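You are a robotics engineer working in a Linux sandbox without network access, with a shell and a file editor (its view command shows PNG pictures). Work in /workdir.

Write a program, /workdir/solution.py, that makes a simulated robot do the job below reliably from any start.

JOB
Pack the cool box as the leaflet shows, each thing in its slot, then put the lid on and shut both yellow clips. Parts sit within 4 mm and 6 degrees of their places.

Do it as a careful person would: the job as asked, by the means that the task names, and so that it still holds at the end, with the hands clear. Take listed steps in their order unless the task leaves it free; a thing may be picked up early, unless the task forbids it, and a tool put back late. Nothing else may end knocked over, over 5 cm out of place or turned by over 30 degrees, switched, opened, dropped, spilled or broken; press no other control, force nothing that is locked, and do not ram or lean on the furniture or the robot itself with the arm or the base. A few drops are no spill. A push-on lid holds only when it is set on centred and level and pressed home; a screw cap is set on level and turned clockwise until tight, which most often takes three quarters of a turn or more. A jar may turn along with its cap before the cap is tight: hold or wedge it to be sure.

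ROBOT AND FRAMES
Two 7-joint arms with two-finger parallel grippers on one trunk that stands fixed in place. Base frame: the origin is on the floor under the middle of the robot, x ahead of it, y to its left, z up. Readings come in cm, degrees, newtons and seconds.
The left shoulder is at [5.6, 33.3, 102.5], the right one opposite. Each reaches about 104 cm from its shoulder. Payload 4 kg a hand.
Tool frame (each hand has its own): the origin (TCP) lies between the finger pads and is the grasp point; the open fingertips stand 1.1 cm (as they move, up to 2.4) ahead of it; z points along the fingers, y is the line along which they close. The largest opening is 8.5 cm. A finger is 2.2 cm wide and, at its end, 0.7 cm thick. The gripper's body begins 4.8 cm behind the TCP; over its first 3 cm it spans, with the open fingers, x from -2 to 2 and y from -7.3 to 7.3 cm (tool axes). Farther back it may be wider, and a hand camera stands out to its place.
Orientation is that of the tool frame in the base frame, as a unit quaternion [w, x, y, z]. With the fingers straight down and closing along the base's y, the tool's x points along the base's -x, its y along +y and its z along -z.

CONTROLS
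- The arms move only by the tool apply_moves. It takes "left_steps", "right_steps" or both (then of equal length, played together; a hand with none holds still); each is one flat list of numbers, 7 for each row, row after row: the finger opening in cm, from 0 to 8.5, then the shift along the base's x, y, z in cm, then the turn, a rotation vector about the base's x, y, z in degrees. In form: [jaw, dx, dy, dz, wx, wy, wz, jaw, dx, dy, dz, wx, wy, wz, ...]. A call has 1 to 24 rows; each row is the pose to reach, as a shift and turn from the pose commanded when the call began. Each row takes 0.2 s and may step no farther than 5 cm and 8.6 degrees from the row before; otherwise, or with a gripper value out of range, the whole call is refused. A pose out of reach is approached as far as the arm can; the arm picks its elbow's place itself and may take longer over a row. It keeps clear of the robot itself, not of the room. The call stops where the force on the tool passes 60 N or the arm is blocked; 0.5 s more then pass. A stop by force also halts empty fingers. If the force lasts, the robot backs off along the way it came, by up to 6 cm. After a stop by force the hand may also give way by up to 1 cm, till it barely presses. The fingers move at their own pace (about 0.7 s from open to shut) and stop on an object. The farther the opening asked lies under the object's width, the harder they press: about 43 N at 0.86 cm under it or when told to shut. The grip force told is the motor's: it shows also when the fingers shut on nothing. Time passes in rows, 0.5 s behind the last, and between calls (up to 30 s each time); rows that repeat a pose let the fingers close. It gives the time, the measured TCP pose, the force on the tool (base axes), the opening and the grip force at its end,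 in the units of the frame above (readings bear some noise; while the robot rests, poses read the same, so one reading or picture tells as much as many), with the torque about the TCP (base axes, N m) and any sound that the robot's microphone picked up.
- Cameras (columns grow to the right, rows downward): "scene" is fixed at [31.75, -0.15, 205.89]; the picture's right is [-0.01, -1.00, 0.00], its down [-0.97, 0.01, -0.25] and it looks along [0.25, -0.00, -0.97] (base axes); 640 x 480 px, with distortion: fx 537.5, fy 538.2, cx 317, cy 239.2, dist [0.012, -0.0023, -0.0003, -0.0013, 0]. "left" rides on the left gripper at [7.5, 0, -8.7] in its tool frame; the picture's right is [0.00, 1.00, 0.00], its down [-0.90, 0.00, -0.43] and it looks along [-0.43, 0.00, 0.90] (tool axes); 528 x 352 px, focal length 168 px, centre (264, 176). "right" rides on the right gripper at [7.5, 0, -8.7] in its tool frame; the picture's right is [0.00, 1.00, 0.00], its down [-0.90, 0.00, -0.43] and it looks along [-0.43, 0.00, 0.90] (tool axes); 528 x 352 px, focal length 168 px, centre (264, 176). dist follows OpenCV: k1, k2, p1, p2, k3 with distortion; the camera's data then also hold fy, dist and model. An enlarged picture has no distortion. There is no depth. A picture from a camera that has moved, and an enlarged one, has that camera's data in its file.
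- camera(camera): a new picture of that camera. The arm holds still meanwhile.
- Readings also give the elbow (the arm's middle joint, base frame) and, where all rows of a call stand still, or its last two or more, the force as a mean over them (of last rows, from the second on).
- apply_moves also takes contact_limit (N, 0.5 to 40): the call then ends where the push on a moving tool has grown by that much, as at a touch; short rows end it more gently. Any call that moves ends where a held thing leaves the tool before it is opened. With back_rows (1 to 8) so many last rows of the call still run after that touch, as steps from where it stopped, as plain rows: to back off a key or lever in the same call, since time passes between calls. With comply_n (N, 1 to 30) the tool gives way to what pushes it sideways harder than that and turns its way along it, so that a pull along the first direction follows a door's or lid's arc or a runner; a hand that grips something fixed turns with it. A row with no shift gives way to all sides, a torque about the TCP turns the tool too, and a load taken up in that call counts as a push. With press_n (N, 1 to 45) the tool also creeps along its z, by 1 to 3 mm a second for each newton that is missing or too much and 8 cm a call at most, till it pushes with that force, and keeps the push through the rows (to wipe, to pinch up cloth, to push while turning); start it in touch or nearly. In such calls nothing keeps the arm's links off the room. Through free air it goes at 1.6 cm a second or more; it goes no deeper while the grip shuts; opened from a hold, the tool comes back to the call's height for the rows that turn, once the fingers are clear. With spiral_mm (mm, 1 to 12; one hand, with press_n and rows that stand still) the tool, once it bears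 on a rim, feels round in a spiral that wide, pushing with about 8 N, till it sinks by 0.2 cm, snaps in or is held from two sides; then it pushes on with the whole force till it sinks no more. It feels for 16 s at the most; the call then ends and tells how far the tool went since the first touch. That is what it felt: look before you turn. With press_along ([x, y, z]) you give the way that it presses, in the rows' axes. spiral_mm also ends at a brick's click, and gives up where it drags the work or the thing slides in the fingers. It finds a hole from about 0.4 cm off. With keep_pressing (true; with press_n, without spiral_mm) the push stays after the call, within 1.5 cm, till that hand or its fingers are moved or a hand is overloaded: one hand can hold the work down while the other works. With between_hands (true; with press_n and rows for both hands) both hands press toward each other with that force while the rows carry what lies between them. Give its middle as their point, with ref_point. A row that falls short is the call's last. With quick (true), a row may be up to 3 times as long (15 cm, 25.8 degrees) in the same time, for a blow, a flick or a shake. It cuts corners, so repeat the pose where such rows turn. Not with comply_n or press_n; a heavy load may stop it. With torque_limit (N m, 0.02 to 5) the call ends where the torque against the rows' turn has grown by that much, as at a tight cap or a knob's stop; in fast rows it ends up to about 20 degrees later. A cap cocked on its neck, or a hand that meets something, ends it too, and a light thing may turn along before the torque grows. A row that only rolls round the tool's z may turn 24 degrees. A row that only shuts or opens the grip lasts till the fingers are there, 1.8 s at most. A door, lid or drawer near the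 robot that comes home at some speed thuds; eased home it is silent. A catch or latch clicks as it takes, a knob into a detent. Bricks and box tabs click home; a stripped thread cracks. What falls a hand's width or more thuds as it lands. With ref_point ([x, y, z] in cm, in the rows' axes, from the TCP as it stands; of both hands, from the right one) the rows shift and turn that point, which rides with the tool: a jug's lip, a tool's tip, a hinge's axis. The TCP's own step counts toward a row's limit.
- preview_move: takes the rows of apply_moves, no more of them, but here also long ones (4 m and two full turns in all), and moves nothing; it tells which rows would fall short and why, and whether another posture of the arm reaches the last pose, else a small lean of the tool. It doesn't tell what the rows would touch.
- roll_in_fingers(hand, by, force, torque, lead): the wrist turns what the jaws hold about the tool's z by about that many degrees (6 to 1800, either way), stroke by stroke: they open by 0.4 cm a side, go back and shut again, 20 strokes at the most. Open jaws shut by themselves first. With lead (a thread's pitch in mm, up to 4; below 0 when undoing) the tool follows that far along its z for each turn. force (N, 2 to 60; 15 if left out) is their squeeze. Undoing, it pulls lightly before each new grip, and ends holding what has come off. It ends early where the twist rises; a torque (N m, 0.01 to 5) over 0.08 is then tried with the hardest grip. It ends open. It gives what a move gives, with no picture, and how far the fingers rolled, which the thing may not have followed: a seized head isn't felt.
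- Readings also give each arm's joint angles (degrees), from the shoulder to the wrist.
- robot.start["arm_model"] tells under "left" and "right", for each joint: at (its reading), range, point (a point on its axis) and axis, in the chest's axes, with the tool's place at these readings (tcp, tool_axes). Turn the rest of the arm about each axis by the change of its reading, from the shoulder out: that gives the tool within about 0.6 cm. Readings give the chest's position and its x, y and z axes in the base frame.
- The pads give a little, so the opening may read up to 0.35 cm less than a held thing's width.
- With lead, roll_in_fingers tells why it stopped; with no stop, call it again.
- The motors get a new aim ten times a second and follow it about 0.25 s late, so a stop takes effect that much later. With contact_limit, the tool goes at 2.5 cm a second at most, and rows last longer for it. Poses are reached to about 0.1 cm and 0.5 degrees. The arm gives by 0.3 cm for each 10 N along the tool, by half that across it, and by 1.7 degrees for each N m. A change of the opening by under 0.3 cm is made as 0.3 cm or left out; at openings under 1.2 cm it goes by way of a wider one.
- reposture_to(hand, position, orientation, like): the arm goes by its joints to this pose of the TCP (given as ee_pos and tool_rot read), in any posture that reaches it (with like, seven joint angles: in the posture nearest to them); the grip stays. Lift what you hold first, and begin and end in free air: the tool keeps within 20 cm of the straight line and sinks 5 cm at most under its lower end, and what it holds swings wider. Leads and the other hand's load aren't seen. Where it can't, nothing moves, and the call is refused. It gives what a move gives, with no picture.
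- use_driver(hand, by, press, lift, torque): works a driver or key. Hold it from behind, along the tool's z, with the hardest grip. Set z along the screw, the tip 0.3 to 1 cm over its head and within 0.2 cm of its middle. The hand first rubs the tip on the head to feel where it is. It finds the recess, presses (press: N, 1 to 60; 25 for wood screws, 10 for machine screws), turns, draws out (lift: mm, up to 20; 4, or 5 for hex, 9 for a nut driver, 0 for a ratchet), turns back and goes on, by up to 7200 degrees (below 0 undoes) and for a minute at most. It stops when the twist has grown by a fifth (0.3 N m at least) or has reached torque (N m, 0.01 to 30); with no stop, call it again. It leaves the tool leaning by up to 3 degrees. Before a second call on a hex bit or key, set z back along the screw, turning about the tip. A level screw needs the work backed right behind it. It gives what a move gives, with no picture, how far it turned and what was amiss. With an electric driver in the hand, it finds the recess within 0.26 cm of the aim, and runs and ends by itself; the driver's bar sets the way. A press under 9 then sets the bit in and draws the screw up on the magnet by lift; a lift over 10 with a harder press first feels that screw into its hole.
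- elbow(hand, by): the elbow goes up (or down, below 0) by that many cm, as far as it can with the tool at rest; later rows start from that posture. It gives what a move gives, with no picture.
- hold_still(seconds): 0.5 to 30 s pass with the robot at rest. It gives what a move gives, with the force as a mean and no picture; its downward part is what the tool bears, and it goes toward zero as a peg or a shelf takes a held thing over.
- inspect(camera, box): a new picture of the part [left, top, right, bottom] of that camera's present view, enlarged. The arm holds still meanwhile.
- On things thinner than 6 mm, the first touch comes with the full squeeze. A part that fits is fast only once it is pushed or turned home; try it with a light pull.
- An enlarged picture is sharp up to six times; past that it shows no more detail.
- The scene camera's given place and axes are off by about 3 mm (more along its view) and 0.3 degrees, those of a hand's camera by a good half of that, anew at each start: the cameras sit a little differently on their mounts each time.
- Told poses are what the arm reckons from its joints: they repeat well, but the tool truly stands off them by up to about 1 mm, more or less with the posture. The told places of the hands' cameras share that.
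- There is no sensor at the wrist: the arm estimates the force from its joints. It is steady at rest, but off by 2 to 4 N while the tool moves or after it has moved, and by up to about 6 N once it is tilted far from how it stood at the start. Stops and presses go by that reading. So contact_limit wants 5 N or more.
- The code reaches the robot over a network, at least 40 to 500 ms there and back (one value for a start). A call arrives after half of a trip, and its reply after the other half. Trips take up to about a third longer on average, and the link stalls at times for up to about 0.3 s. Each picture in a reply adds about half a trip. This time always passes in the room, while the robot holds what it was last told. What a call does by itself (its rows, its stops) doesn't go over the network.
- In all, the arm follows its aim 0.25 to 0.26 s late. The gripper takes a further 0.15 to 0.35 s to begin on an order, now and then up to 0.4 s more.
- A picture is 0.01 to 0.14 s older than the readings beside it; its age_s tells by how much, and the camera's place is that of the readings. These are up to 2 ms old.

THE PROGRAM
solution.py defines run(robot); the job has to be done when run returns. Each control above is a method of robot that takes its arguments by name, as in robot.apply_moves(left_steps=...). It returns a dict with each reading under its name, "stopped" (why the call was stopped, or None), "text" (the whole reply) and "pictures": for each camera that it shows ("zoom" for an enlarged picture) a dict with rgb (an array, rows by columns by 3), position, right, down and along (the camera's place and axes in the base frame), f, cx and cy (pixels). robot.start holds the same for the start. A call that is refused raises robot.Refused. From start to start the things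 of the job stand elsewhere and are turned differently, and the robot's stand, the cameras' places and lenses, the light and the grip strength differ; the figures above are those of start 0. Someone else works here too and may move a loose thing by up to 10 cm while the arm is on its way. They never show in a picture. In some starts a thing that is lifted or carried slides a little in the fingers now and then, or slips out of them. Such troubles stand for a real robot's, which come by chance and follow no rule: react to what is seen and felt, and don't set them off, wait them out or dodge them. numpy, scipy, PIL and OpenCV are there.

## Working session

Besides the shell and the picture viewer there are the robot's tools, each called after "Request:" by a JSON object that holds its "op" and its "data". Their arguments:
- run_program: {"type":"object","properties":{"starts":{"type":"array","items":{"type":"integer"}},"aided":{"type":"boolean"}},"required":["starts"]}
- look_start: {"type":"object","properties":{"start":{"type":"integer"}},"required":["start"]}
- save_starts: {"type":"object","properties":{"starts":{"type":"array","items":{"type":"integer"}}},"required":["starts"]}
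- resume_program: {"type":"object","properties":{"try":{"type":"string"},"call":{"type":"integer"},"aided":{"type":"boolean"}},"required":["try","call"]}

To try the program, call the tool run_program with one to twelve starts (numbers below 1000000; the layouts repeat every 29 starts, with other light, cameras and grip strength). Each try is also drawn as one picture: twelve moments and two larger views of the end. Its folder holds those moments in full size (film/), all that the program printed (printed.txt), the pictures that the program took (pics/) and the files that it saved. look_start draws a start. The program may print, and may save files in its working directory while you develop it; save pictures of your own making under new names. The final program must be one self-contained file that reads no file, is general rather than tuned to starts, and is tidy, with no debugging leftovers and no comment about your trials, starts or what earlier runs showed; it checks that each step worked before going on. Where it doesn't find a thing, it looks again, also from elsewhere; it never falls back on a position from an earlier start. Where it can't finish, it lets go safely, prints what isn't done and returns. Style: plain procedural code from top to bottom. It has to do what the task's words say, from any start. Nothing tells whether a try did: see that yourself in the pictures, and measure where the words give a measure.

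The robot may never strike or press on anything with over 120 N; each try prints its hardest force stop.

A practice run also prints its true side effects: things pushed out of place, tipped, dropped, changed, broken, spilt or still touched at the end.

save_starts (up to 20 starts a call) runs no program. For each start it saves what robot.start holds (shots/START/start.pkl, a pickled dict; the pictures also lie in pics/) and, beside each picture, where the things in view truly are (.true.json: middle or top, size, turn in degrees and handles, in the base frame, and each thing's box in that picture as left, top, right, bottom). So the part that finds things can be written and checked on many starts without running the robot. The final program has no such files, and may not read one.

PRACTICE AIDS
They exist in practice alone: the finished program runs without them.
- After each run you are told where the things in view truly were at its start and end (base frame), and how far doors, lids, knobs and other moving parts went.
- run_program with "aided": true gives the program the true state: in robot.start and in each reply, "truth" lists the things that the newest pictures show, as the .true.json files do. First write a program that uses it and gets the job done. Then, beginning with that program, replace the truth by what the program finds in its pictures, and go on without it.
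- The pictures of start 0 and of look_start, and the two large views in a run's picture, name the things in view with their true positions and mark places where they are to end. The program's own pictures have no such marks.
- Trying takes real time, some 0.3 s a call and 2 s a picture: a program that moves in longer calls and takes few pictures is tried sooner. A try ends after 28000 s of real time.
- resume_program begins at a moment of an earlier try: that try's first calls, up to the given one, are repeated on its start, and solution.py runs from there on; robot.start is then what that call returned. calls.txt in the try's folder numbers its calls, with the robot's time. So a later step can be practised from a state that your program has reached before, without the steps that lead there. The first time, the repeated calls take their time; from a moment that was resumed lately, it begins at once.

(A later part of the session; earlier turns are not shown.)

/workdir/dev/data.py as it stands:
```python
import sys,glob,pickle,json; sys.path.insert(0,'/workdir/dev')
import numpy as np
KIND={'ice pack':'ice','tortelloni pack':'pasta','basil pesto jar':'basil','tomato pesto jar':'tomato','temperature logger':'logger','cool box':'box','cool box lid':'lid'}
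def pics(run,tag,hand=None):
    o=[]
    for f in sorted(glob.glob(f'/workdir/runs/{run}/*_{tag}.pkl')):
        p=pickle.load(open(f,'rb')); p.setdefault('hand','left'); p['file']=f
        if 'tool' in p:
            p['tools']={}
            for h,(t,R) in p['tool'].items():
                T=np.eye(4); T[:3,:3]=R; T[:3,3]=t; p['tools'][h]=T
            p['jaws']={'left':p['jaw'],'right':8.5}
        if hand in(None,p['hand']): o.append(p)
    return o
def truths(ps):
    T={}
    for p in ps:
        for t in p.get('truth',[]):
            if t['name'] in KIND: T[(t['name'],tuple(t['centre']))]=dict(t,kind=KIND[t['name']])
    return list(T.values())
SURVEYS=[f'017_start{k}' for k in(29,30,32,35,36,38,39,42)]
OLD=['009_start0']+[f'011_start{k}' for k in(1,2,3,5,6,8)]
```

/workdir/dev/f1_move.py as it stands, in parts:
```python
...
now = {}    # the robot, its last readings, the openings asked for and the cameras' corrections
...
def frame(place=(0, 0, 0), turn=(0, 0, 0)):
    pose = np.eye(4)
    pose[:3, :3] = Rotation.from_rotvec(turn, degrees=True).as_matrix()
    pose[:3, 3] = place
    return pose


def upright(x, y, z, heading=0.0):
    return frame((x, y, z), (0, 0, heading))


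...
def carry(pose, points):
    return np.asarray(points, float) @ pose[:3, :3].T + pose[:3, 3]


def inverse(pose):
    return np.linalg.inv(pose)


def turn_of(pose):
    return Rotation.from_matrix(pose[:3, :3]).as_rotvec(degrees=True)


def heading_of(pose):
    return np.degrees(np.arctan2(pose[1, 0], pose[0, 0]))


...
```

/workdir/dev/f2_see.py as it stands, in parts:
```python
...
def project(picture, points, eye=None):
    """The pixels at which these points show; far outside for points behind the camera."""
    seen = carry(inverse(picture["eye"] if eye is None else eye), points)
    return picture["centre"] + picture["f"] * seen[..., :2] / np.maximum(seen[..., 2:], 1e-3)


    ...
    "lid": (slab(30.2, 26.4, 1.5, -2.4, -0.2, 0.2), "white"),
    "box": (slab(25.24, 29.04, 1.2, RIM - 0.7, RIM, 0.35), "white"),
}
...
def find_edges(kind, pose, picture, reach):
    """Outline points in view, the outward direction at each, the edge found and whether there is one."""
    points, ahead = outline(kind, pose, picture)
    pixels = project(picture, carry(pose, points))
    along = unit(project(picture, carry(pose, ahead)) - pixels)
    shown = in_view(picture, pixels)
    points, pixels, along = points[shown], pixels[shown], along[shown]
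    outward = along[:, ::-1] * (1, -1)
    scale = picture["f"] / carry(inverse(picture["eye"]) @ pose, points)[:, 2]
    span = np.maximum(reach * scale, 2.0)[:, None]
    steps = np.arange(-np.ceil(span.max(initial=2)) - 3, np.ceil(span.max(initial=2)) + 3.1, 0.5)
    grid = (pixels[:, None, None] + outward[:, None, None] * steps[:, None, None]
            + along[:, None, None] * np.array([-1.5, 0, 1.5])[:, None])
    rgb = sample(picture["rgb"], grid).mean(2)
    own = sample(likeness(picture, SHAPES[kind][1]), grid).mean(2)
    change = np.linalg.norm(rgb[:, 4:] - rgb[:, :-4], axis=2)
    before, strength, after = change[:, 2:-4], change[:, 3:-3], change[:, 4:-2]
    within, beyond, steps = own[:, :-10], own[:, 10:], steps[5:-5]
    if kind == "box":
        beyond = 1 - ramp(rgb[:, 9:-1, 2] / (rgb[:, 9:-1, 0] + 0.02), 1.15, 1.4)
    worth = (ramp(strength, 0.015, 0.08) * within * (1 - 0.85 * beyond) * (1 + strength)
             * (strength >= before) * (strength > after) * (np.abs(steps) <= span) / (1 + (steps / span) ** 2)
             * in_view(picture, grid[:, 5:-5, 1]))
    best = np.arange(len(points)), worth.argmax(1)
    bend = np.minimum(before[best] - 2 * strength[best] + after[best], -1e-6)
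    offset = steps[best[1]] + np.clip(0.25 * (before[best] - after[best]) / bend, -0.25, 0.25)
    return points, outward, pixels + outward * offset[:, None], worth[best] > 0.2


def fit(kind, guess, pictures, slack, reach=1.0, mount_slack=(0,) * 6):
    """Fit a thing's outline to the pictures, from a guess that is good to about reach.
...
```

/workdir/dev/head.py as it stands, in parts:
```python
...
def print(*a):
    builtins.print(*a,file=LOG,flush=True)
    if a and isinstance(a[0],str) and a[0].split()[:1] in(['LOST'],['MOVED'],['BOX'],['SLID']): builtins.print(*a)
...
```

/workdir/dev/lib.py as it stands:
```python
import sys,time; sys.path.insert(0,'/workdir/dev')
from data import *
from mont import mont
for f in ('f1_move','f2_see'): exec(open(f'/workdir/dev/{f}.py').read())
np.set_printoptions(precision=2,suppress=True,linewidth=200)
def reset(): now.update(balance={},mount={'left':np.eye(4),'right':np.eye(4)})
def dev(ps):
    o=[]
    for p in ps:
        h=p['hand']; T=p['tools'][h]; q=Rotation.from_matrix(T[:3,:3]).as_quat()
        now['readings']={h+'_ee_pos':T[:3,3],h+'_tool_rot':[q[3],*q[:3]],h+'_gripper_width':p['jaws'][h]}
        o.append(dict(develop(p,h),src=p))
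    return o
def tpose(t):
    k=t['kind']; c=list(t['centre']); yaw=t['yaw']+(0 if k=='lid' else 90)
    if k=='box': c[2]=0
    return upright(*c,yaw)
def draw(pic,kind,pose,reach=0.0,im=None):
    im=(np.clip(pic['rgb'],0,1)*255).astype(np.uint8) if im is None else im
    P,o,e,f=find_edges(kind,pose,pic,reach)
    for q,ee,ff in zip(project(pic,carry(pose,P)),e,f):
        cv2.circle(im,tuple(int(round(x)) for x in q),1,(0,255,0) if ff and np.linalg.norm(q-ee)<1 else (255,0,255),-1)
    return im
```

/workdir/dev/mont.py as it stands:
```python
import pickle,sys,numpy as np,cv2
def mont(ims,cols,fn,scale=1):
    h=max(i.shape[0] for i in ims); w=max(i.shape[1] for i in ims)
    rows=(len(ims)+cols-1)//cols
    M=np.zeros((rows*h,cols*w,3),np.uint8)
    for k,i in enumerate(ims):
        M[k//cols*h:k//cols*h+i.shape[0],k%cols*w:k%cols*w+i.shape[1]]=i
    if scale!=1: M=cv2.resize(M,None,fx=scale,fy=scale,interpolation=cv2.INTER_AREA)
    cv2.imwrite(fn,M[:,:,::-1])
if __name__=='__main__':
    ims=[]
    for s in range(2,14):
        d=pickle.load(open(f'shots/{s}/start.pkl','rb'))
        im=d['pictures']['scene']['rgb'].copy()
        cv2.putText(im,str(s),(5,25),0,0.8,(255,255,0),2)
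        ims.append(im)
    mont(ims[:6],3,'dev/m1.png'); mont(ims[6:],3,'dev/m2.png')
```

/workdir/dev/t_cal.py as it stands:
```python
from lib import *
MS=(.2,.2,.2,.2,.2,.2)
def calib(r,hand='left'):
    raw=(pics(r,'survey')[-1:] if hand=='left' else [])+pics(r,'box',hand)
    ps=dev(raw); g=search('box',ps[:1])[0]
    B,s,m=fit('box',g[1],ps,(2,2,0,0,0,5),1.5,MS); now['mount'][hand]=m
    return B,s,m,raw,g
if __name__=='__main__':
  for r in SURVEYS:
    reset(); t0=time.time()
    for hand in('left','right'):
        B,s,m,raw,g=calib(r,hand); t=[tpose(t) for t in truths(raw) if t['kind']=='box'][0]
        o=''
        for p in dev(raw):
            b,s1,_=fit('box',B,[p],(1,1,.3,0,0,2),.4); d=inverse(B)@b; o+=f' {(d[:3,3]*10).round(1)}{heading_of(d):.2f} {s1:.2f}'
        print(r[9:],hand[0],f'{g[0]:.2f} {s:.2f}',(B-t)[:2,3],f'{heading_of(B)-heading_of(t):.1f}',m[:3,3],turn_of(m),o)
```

View /workdir/dev/m1.png

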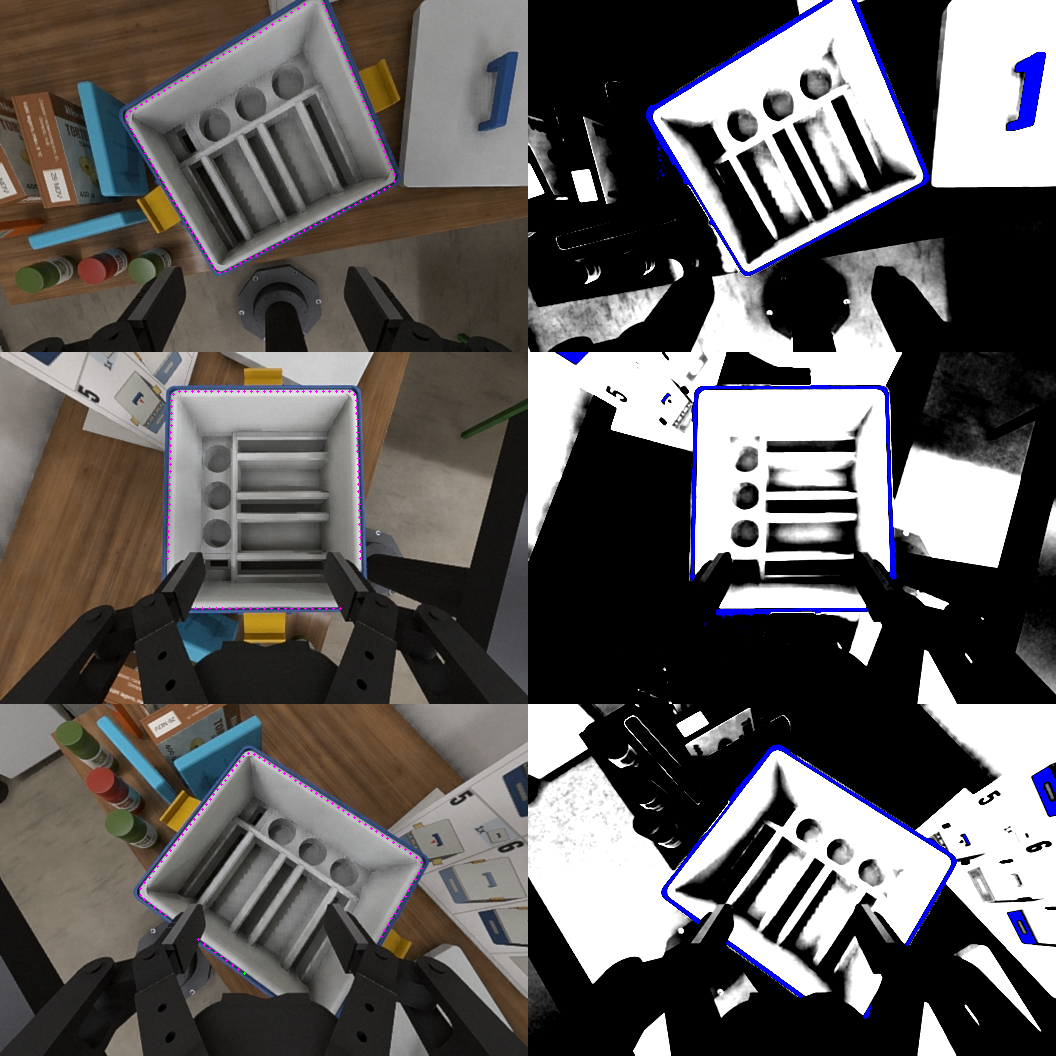

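```bash
cd /workdir/dev; sed -i 's/outward = along\[:, ::-1\] \* (1, -1)/outward = along[:, ::-1] * (-1, 1)/' f2_see.py; python3 t_cal.py
```

```text
29 l 0.82 1.00 [0.07 0.02] 0.2 [ 0.03  0.   -0.23] [-0.26  0.07 -0.03]  [ 0.5  0.  -0.4]-0.02 1.00 [-0.2  0.1 -0.3]-0.02 1.00 [-0.3 -0.2  0.1]-0.02 1.00 [-0.1 -0.   0.1]-0.01 1.00
29 r 0.77 1.00 [0.01 0.1 ] 0.2 [ 0.16  0.03 -0.05] [ 0.02  0.11 -0.01]  [-0.1 -0.   0. ]0.06 0.99 [ 0.   0.  -0.1]0.06 0.99
30 l 0.76 1.00 [0.   0.06] 0.2 [ 0.02  0.09 -0.24] [-0.01 -0.02 -0.  ]  [ 0.3 -0.  -0.4]-0.01 1.00 [-0.1 -0.1 -0.3]0.03 1.00 [-0.2 -0.3  0.1]-0.05 1.00 [-0.2  0.1  0.2]0.03 1.00
30 r 0.77 1.00 [-0.08  0.17] -0.0 [-0.01  0.03  0.07] [-0.01  0.08 -0.01]  [ 0.  0. -0.]-0.06 0.99 [ 0. -0.  0.]0.04 1.00
32 l 0.73 1.00 [-0.08  0.02] 0.3 [ 0.17 -0.01 -0.27] [-0.03  0.16 -0.02]  [ 0.2 -0.1 -0.2]0.01 1.00 [-0.   0.1 -0.1]0.01 1.00 [-0.1  0.1  0.1]-0.01 1.00 [-0.1 -0.   0. ]-0.01 1.00
32 r 0.67 0.99 [-0.07 -0.1 ] 0.3 [-0.17  0.04 -0.02] [-0.02 -0.1  -0.  ]  [ 0.  0. -0.]-0.04 0.99 [ 0.1 -0.4  0.2]0.08 1.00
35 l 0.93 1.00 [0.06 0.04] 0.2 [-0.09  0.14  0.1 ] [-0.07  0.11  0.1 ]  [ 0.3 -0.1 -0.4]0.00 1.00 [-0.   0.1  0.1]-0.04 0.99 [-0.1  0.1 -0.1]0.01 0.99 [-0.4 -0.2  0.2]0.00 1.00
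35 r 0.66 1.00 [-0.07  0.13] 0.1 [-0.09 -0.04 -0.21] [ 0.02 -0.03 -0.  ]  [-0.   0.  -0.1]-0.00 1.00 [-0. -0.  0.]-0.02 1.00
36 l 0.77 1.00 [0.03 0.07] -0.4 [-0.12  0.02 -0.  ] [ 0.08 -0.08  0.02]  [ 0.1 -0.  -0.2]0.00 1.00 [ 0.  -0.   0.1]-0.04 1.00 [ 0.1 -0.1  0.1]0.00 1.00 [-0.2  0.1  0. ]0.02 1.00
36 r 0.44 0.99 [-0.04 -0.02] -0.5 [ 0.14 -0.02 -0.34] [-0.05  0.05 -0.  ]  [ 0.1  0.1 -0.3]-0.03 1.00 [-0.1  0.2 -0.1]-0.07 0.85
38 l 0.83 0.99 [-0.01  0.03] -0.1 [-0.07 -0.06 -0.14] [-0.08 -0.07  0.06]  [ 0.3 -0.1 -0.3]-0.01 1.00 [-0.   0.1 -0. ]-0.04 0.99 [-0.1 -0.1  0.2]0.03 1.00 [-0.4  0.   0.1]0.00 1.00
38 r 0.75 0.99 [ 0.01 -0.01] -0.0 [-0.13 -0.04  0.07] [ 0.   -0.07 -0.  ]  [-0. -0. -0.]0.05 0.99 [ 0.  -0.1  0.1]-0.06 1.00
39 l 0.69 0.99 [0.04 0.11] -0.3 [ 0.13  0.01 -0.23] [ 0.05 -0.05  0.1 ]  [ 0.2  0.1 -0.2]0.02 1.00 [-0.1  0.  -0.3]-0.02 1.00 [-0.3 -0.2  0.1]-0.04 1.00 [ 0.1 -0.1  0.1]0.02 1.00
39 r 0.67 1.00 [-0.   -0.05] -0.5 [0.04 0.12 0.08] [ 0.02  0.13 -0.01]  [ 0. -0. -0.]0.00 1.00 [-0.  0.  0.]-0.00 1.00
42 l 0.80 1.00 [-0.06  0.08] -0.3 [ 0.14 -0.09 -0.26] [-0.13  0.06 -0.09]  [ 0.5 -0.  -0.3]0.01 1.00 [-0.   0.  -0.3]0.04 0.99 [-0.2 -0.   0.2]-0.02 1.00 [-0.4 -0.1  0.3]-0.02 1.00
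42 r 0.84 1.00 [-0.03  0.13] -0.3 [ 0.17 -0.07  0.2 ] [-0.1   0.06  0.01]  [ 0.1  0.  -0. ]-0.01 0.99 [ 0.  -0.1  0.2]-0.04 1.00
```

```bash
cd /workdir/dev; cat > t_model.py <<'E'
from t_cal import *
V=[];x=[25.24,29.04,0.35,88,0,0,0,1.2]
for ri,r in enumerate(SURVEYS):
    reset()
    for hand in('left','right'):
        B,s,m,raw,g=calib(r,hand)
        if hand=='left': x+=[B[0,3],B[1,3],heading_of(B)]
        x+=list(m[:3,3])+list(turn_of(m))
        for p in dev(raw):
            P,o,e,f=find_edges('box',B,p,0.1); ok=f&(np.abs(((e-project(p,carry(B,P)))*o).sum(1))<1.2)
            V.append((ri,int(hand=='right'),dict(p,eye=p['eye']@inverse(m)),P[ok],o[ok],e[ok]))
x=np.array(x,float); x0=x.copy()
def res(x,split=False):
    out=[]
    for ri,h,p,P,o,e in V:
        b=x[8+15*ri:11+15*ri]; d=x[11+15*ri+6*h:17+15*ri+6*h]; B=upright(b[0],b[1],0,b[2])
        st=np.abs(P[:,0])<11; su=np.abs(P[:,1])<13
        Q=P.copy(); Q[:,0]+=np.sign(P[:,0])*(x[0]-25.24)/2; Q[:,1]+=np.sign(P[:,1])*(x[1]-29.04)/2
        c=~st&~su; Q[c,:2]-=np.sign(P[c,:2])*(x[7]-1.2)*0.25; Q[:,2]+=x[3]-88
        sc=p['f']/carry(inverse(p['eye'])@B,P)[:,2]
        out.append(((project(p,carry(B,Q),p['eye']@frame(d[:3],d[3:]))+x[5:7]-e)*o).sum(1)+x[4])
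    if split: return out
    return np.concatenate(out+[x[11+15*ri:23+15*ri]/0.17*0.5 for ri in range(len(SURVEYS))]+[(x[:8]-x0[:8])*.01])
R=least_squares(res,x,loss='soft_l1',f_scale=0.3,max_nfev=10); x=R.x
np.set_printoptions(precision=3)
print(x[:8]); D=np.array([x[11+15*ri+6*h:17+15*ri+6*h] for ri in range(8) for h in range(2)]); print(D.mean(0),D.std(0))
print([round(float(o.std()),2) for o in res(x,True)][:24])
E
python3 t_model.py
```

```text
[25.322 29.132  0.35  87.851 -0.362  0.089 -0.014  1.187]
[ 0.054  0.029  0.063 -0.014 -0.008  0.048] [0.121 0.074 0.165 0.109 0.115 0.113]
[0.18, 0.2, 0.21, 0.18, 0.25, 0.32, 0.19, 0.26, 0.2, 0.14, 0.4, 0.33, 0.08, 0.22, 0.17, 0.15, 0.35, 0.42, 0.1, 0.33, 0.11, 0.2, 0.33, 0.44]
```

```bash
cd /workdir/dev; sed -i 's/+x\[4\])/+0*x[4])/; s/+x\[5:7\]-e/-e/' t_model.py; python3 t_model.py; sed -i 's/+0\*x\[4\])/+x[4])/; s/Q\[:,2\]+=x\[3\]-88/pass/' t_model.py; python3 t_model.py
```

```text
[25.207 29.015  0.35  87.825  0.    -0.     0.     1.158]
[ 0.046  0.03   0.105 -0.008 -0.015  0.038] [0.121 0.074 0.165 0.109 0.116 0.116]
[0.18, 0.19, 0.2, 0.18, 0.26, 0.31, 0.2, 0.26, 0.2, 0.13, 0.4, 0.32, 0.09, 0.23, 0.17, 0.14, 0.35, 0.43, 0.1, 0.33, 0.11, 0.2, 0.34, 0.44]
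[25.371 29.175  0.35  88.    -0.661  0.     0.     1.218]
[ 0.047 -0.005 -0.062 -0.062 -0.019  0.059] [0.12  0.069 0.168 0.105 0.116 0.113]
[0.21, 0.21, 0.23, 0.19, 0.25, 0.32, 0.2, 0.26, 0.2, 0.12, 0.4, 0.33, 0.08, 0.24, 0.16, 0.13, 0.36, 0.41, 0.12, 0.33, 0.12, 0.2, 0.33, 0.45]
```

```bash
cd /workdir/dev; sed -i 's/"box": (slab(25.24, 29.04, 1.2, RIM - 0.7, RIM, 0.35), "white")/"box": (slab(25.2, 29, 1.2, RIM - 0.85, RIM - 0.15, 0.35), "white")/' f2_see.py; cat > t_items.py <<'E'
from lib import *
MS=(.2,.2,.2,.2,.2,.2)
def calib_old(r):
    reset(); raw=pics(r,'survey')[-1:]+pics(r,'after')[:5]+[p for p in pics(r,'entry') if p['f']<200][:5]
    if r=='011_start6': raw=pics(r,'survey')[::2]
    t=[tpose(t) for t in truths(raw) if t['kind']=='box'][0]
    B,s,m=fit('box',t,dev(raw),(2,2,0,0,0,5),0.8,MS); now['mount']['left']=m; return B,s,m
def seq(r):
    o=[]
    for f in sorted(glob.glob(f'/workdir/runs/{r}/*.pkl')):
        tag=f[:-4].split('_')[-1]
        if tag in('hover','grip','lift','entry','low','down'):
            p=[q for q in pics(r,tag) if q['file']==f][0]
            if tag=='hover': o.append([])
            o[-1].append((tag,p))
    return o
def v6(d): return np.r_[d[:3,3]*10,turn_of(d)]
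if __name__=='__main__':
  np.set_printoptions(precision=1); ims=[]
  for r in sys.argv[1].split(','):
    B,s,m=calib_old(r); print(r,s,v6(m))
    for S in seq(r):
        tag,p=S[0]; T=p['tools']['left']
        t=min(truths([p]),key=lambda t:np.linalg.norm(np.array(t['centre'][:2])-T[:2,3])); k=t['kind']
        if k=='box' or len(S)<4: continue
        X=tpose(t); X=upright(*X[:3,3],heading_of(T)); jar=k in('basil','tomato')
        q=dev([p]); H,s,_=fit(k,X,q,(1,1,.3,0,0,0 if jar else 5),0.8); o=f'{k} hover {v6(inverse(X)@H)[[0,1,2,5]]}{s:.2f}'
        if len(ims)<12 and k!='tomato': ims.append(draw(q[0],k,H))
        G=inverse(S[1][1]['tools']['left'])@H
        for tag,p in S[1:]:
            q=dev([p]); g=p['tools']['left']@G
            F,s,_=fit(k,g,q,(.5,.3,.5,0,0 if jar or k=='logger' else 3,0 if jar else 2),0.8); o+=f"\n     {tag}{p['f']/168:.0f} {v6(inverse(g)@F)[[0,1,2,4,5]]}{s:.2f}"
            if len(ims)<12 and tag=='grip' and k!='tomato': ims.append(draw(q[0],k,F))
        print(o.replace('\n    ',' |'))
  mont(ims,3,'m1.png')
E
python3 t_items.py 011_start8,009_start0
```

```text
011_start8 0.9903846153846154 [1.9 2.3 0.1 0.  0.  0. ]
basil hover [-0.9 -1.2 -6.1  0. ]0.99 | grip2 [0.5 0.7 1.8 0.  0. ]0.88 | lift2 [ 0.8  0.7  1.   0.  -0. ]0.77 | entry1 [-0.3 -0.4  2.6 -0.   0. ]0.75 | entry2 [-1.1  0.1  3.3 -0.   0. ]0.67 | low1 [-0.1  0.5  2.2  0.   0. ]0.87 | down2 [-0.4  0.4  3.4  0.   0. ]0.78
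tomato hover [-1.4 -1.3 -6.  -0. ]1.00 | grip2 [1.  0.7 1.3 0.  0. ]0.93 | lift2 [ 0.8  0.7  1.1 -0.  -0. ]0.89 | entry1 [ 0.9  0.6  0.9 -0.  -0. ]0.98 | entry2 [ 1.   0.5  1.6 -0.  -0. ]0.91 | low1 [ 0.6  0.3  0.6 -0.  -0. ]0.98 | down2 [ 0.8  0.3  0.5 -0.   0. ]0.85
basil hover [-2.  -1.5 -6.1 -0. ]0.96 | grip2 [ 1.   0.8  1.3 -0.  -0. ]0.96 | lift2 [ 1.   0.1  1.4 -0.   0. ]0.87 | entry1 [ 0.8 -0.5  0.5  0.   0. ]0.95 | entry2 [ 1.1 -0.3  0.7  0.   0. ]0.77 | low1 [ 0.9 -0.   1.  -0.   0. ]0.95 | down2 [ 0.7 -0.   2.3  0.   0. ]0.66
logger hover [-0.7 -1.1 -1.9  0. ]1.00 | grip2 [ 0.1  0.5  0.1 -0.   0.1]0.53 | lift2 [-0.1  0.7  0.2 -0.  -0. ]0.55 | entry1 [-1.1  1.  -1.1  0.   0.2]0.70 | entry2 [-1.1  0.7 -0.3  0.   1. ]0.58 | low1 [-1.3 -0.1 -0.3  0.   3.6]0.74 | down2 [-0.7  1.2  0.7  0.  -0.3]0.56
ice hover [-3.5 -0.6  1.8  0.5]1.00 | grip2 [ 1.1  0.1 -2.7  0.2 -0. ]0.75 | lift2 [ 1.   0.8 -2.1  0.1 -0.1]0.73 | entry1 [ 2.1 -0.2 -3.8  0.2 -0.6]0.88 | entry2 [ 0.7 -0.3 -1.9  2.1 -0.2]0.76 | low1 [ 1.4  0.6 -3.1 -0.7  0. ]0.89 | down2 [ 0.3  0.2 -1.5  0.6 -0.2]0.72
ice hover [-2.8 -0.7  1.5 -0.4]1.00 | grip2 [ 0.8 -0.2 -2.1  0.1  0. ]0.72 | lift2 [ 0.4  0.2 -1.8 -0.   0. ]0.71 | entry1 [-0.4 -1.4 -2.6  1.1  0.1]0.83 | entry2 [-0.  -1.  -1.1  1.7  0. ]0.75 | low1 [ 0.9 -0.2 -3.5 -0.   0.3]0.85 | down2 [ 0.1 -0.5 -2.5  0.1  0.2]0.72
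ice hover [-2.9 -0.9  2.6  0.2]1.00 | grip2 [ 0.8 -0.2 -2.7  0.3 -0.1]0.73 | lift2 [ 1.  -0.  -3.3  0.2 -0. ]0.71 | entry1 [ 0.9 -1.5 -3.1  0.4 -0.8]0.79 | entry2 [ 1.1 -1.1 -3.7  0.9  0.1]0.77 | low1 [ 0.8 -0.4 -2.8  0.3 -0.2]0.91 | down2 [ 0.9 -0.2 -2.9  0.1 -0.1]0.71
pasta hover [-4.5 -0.6 -0.6  0.7]0.96 | grip2 [ 12.3  -1.5 -16.9   3.3   0.8]0.64 | lift2 [ 16.6   0.2 -23.1  -0.3  -0.8]0.82 | entry1 [ 10.8  -2.8 -19.7   6.    0.3]0.73 | entry2 [ 15.6  -1.3 -27.6  -0.2  -1. ]0.90 | low1 [ 12.4  -0.3 -21.6   2.6   0.3]0.66 | down2 [ 15.6  -0.4 -27.9   0.6  -0.7]0.78
pasta hover [-2.6 -1.2 -1.7  0.8]0.96 | grip2 [ 15.8   0.5 -22.4   0.9  -0.5]0.81 | lift2 [ 16.3   0.6 -22.9   0.7  -0.4]0.79 | entry1 [ 11.1  -1.6 -15.8   3.7   0.7]0.68 | entry2 [ 15.6  -0.4 -21.8   0.5  -0.7]0.83 | low1 [ 11.4  -0.6 -14.9   3.8   0.8]0.52 | down2 [ 17.    0.4 -23.6  -2.5  -0.1]0.91
009_start0 0.9921052631578947 [-1.6  1.2  2.1  0.1  0.3 -0.1]
basil hover [-1.3 -2.  -6.   0. ]0.99 | grip2 [ 0.7  1.2  1.2  0.  -0. ]0.87 | lift2 [ 0.4  0.7  0.9 -0.   0. ]0.83 | entry1 [1.2 0.3 0.2 0.  0. ]0.87 | entry2 [1.6 0.4 0.9 0.  0. ]0.74 | low1 [ 0.2  0.3  2.2 -0.  -0. ]0.92 | down2 [ 0.8  0.4  1.6  0.  -0. ]0.65
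tomato hover [-0.1 -2.2 -6.5  0. ]1.00 | grip2 [0.4 0.2 1.3 0.  0. ]0.83 | lift2 [ 0.6  0.2  0.7 -0.  -0. ]0.89 | entry1 [ 0.3 -0.1  0.4  0.   0. ]1.00 | entry2 [-0.   0.3  0.7  0.   0. ]0.89 | low1 [ 0.9  0.   0.6 -0.   0. ]0.98 | down2 [ 0.6 -0.1  0.8 -0.   0. ]0.81
basil hover [ 0.5 -2.4 -8.5  0. ]0.99 | grip2 [-0.2  0.6  4.1 -0.   0. ]0.89 | lift2 [0.3 0.9 3.9 0.  0. ]0.95 | entry1 [-0.2  0.1  4.   0.  -0. ]0.94 | entry2 [-0.1 -0.1  4.1  0.  -0. ]0.87 | low1 [-0.2  0.7  2.8  0.   0. ]0.94 | down2 [-0.4  0.6  4.3  0.  -0. ]0.75
logger hover [ 0.9 -1.9 -2.1 -0.9]0.99 | grip2 [0.3 0.7 0.7 0.  0.7]0.46 | lift2 [0.4 0.9 1.8 0.  0.7]0.53 | entry1 [-1.   0.8 -1.2 -0.   1. ]0.58 | entry2 [-1.1  1.4 -0.3 -0.   0.8]0.62 | low1 [-1.1  1.3 -1.3  0.   1.7]0.51 | down2 [-0.7  1.8 -0.9  0.   1.6]0.43
ice hover [-2.8 -2.1  1.1 -0.1]1.00 | grip2 [ 1.   1.7 -2.   0.3  0.1]0.71 | lift2 [ 1.2  2.  -2.2  0.1 -0.1]0.69 | entry1 [ 0.7  1.7 -3.1  0.2 -0.3]0.76 | entry2 [ 1.7  2.1 -4.   0.8 -0.1]0.70 | low1 [-0.1  1.5 -2.2  0.7  0.3]0.77 | down2 [ 1.5  1.6 -3.2  0.6  0.2]0.68
ice hover [-1.1 -1.4  0.8 -0.7]0.99 | grip2 [ 0.7  1.2 -1.6  0.4  0.4]0.74 | lift2 [ 0.8  0.9 -2.  -0.1  0.7]0.72 | entry1 [ 1.6  1.1 -4.6  0.   0.7]0.74 | entry2 [ 0.2  1.  -1.8  1.   0.7]0.71 | low1 [-0.1  0.8 -2.3  0.3  1. ]0.68 | down2 [ 0.5  1.  -2.7  0.4  1. ]0.68
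ice hover [-2.2 -1.6 -0.5 -0.7]1.00 | grip2 [ 0.5  1.3 -0.6  0.5  0.1]0.74 | lift2 [ 1.1  1.6 -1.1  0.2  0.2]0.70 | entry1 [ 1.5  1.7 -2.7  0.  -0.3]0.76 | entry2 [ 0.1  2.1 -0.9  0.8 -0.3]0.68 | low1 [ 1.4  1.8 -1.9 -1.7  0. ]0.78 | down2 [-0.1  1.4 -0.1  0.1  0.3]0.75
```

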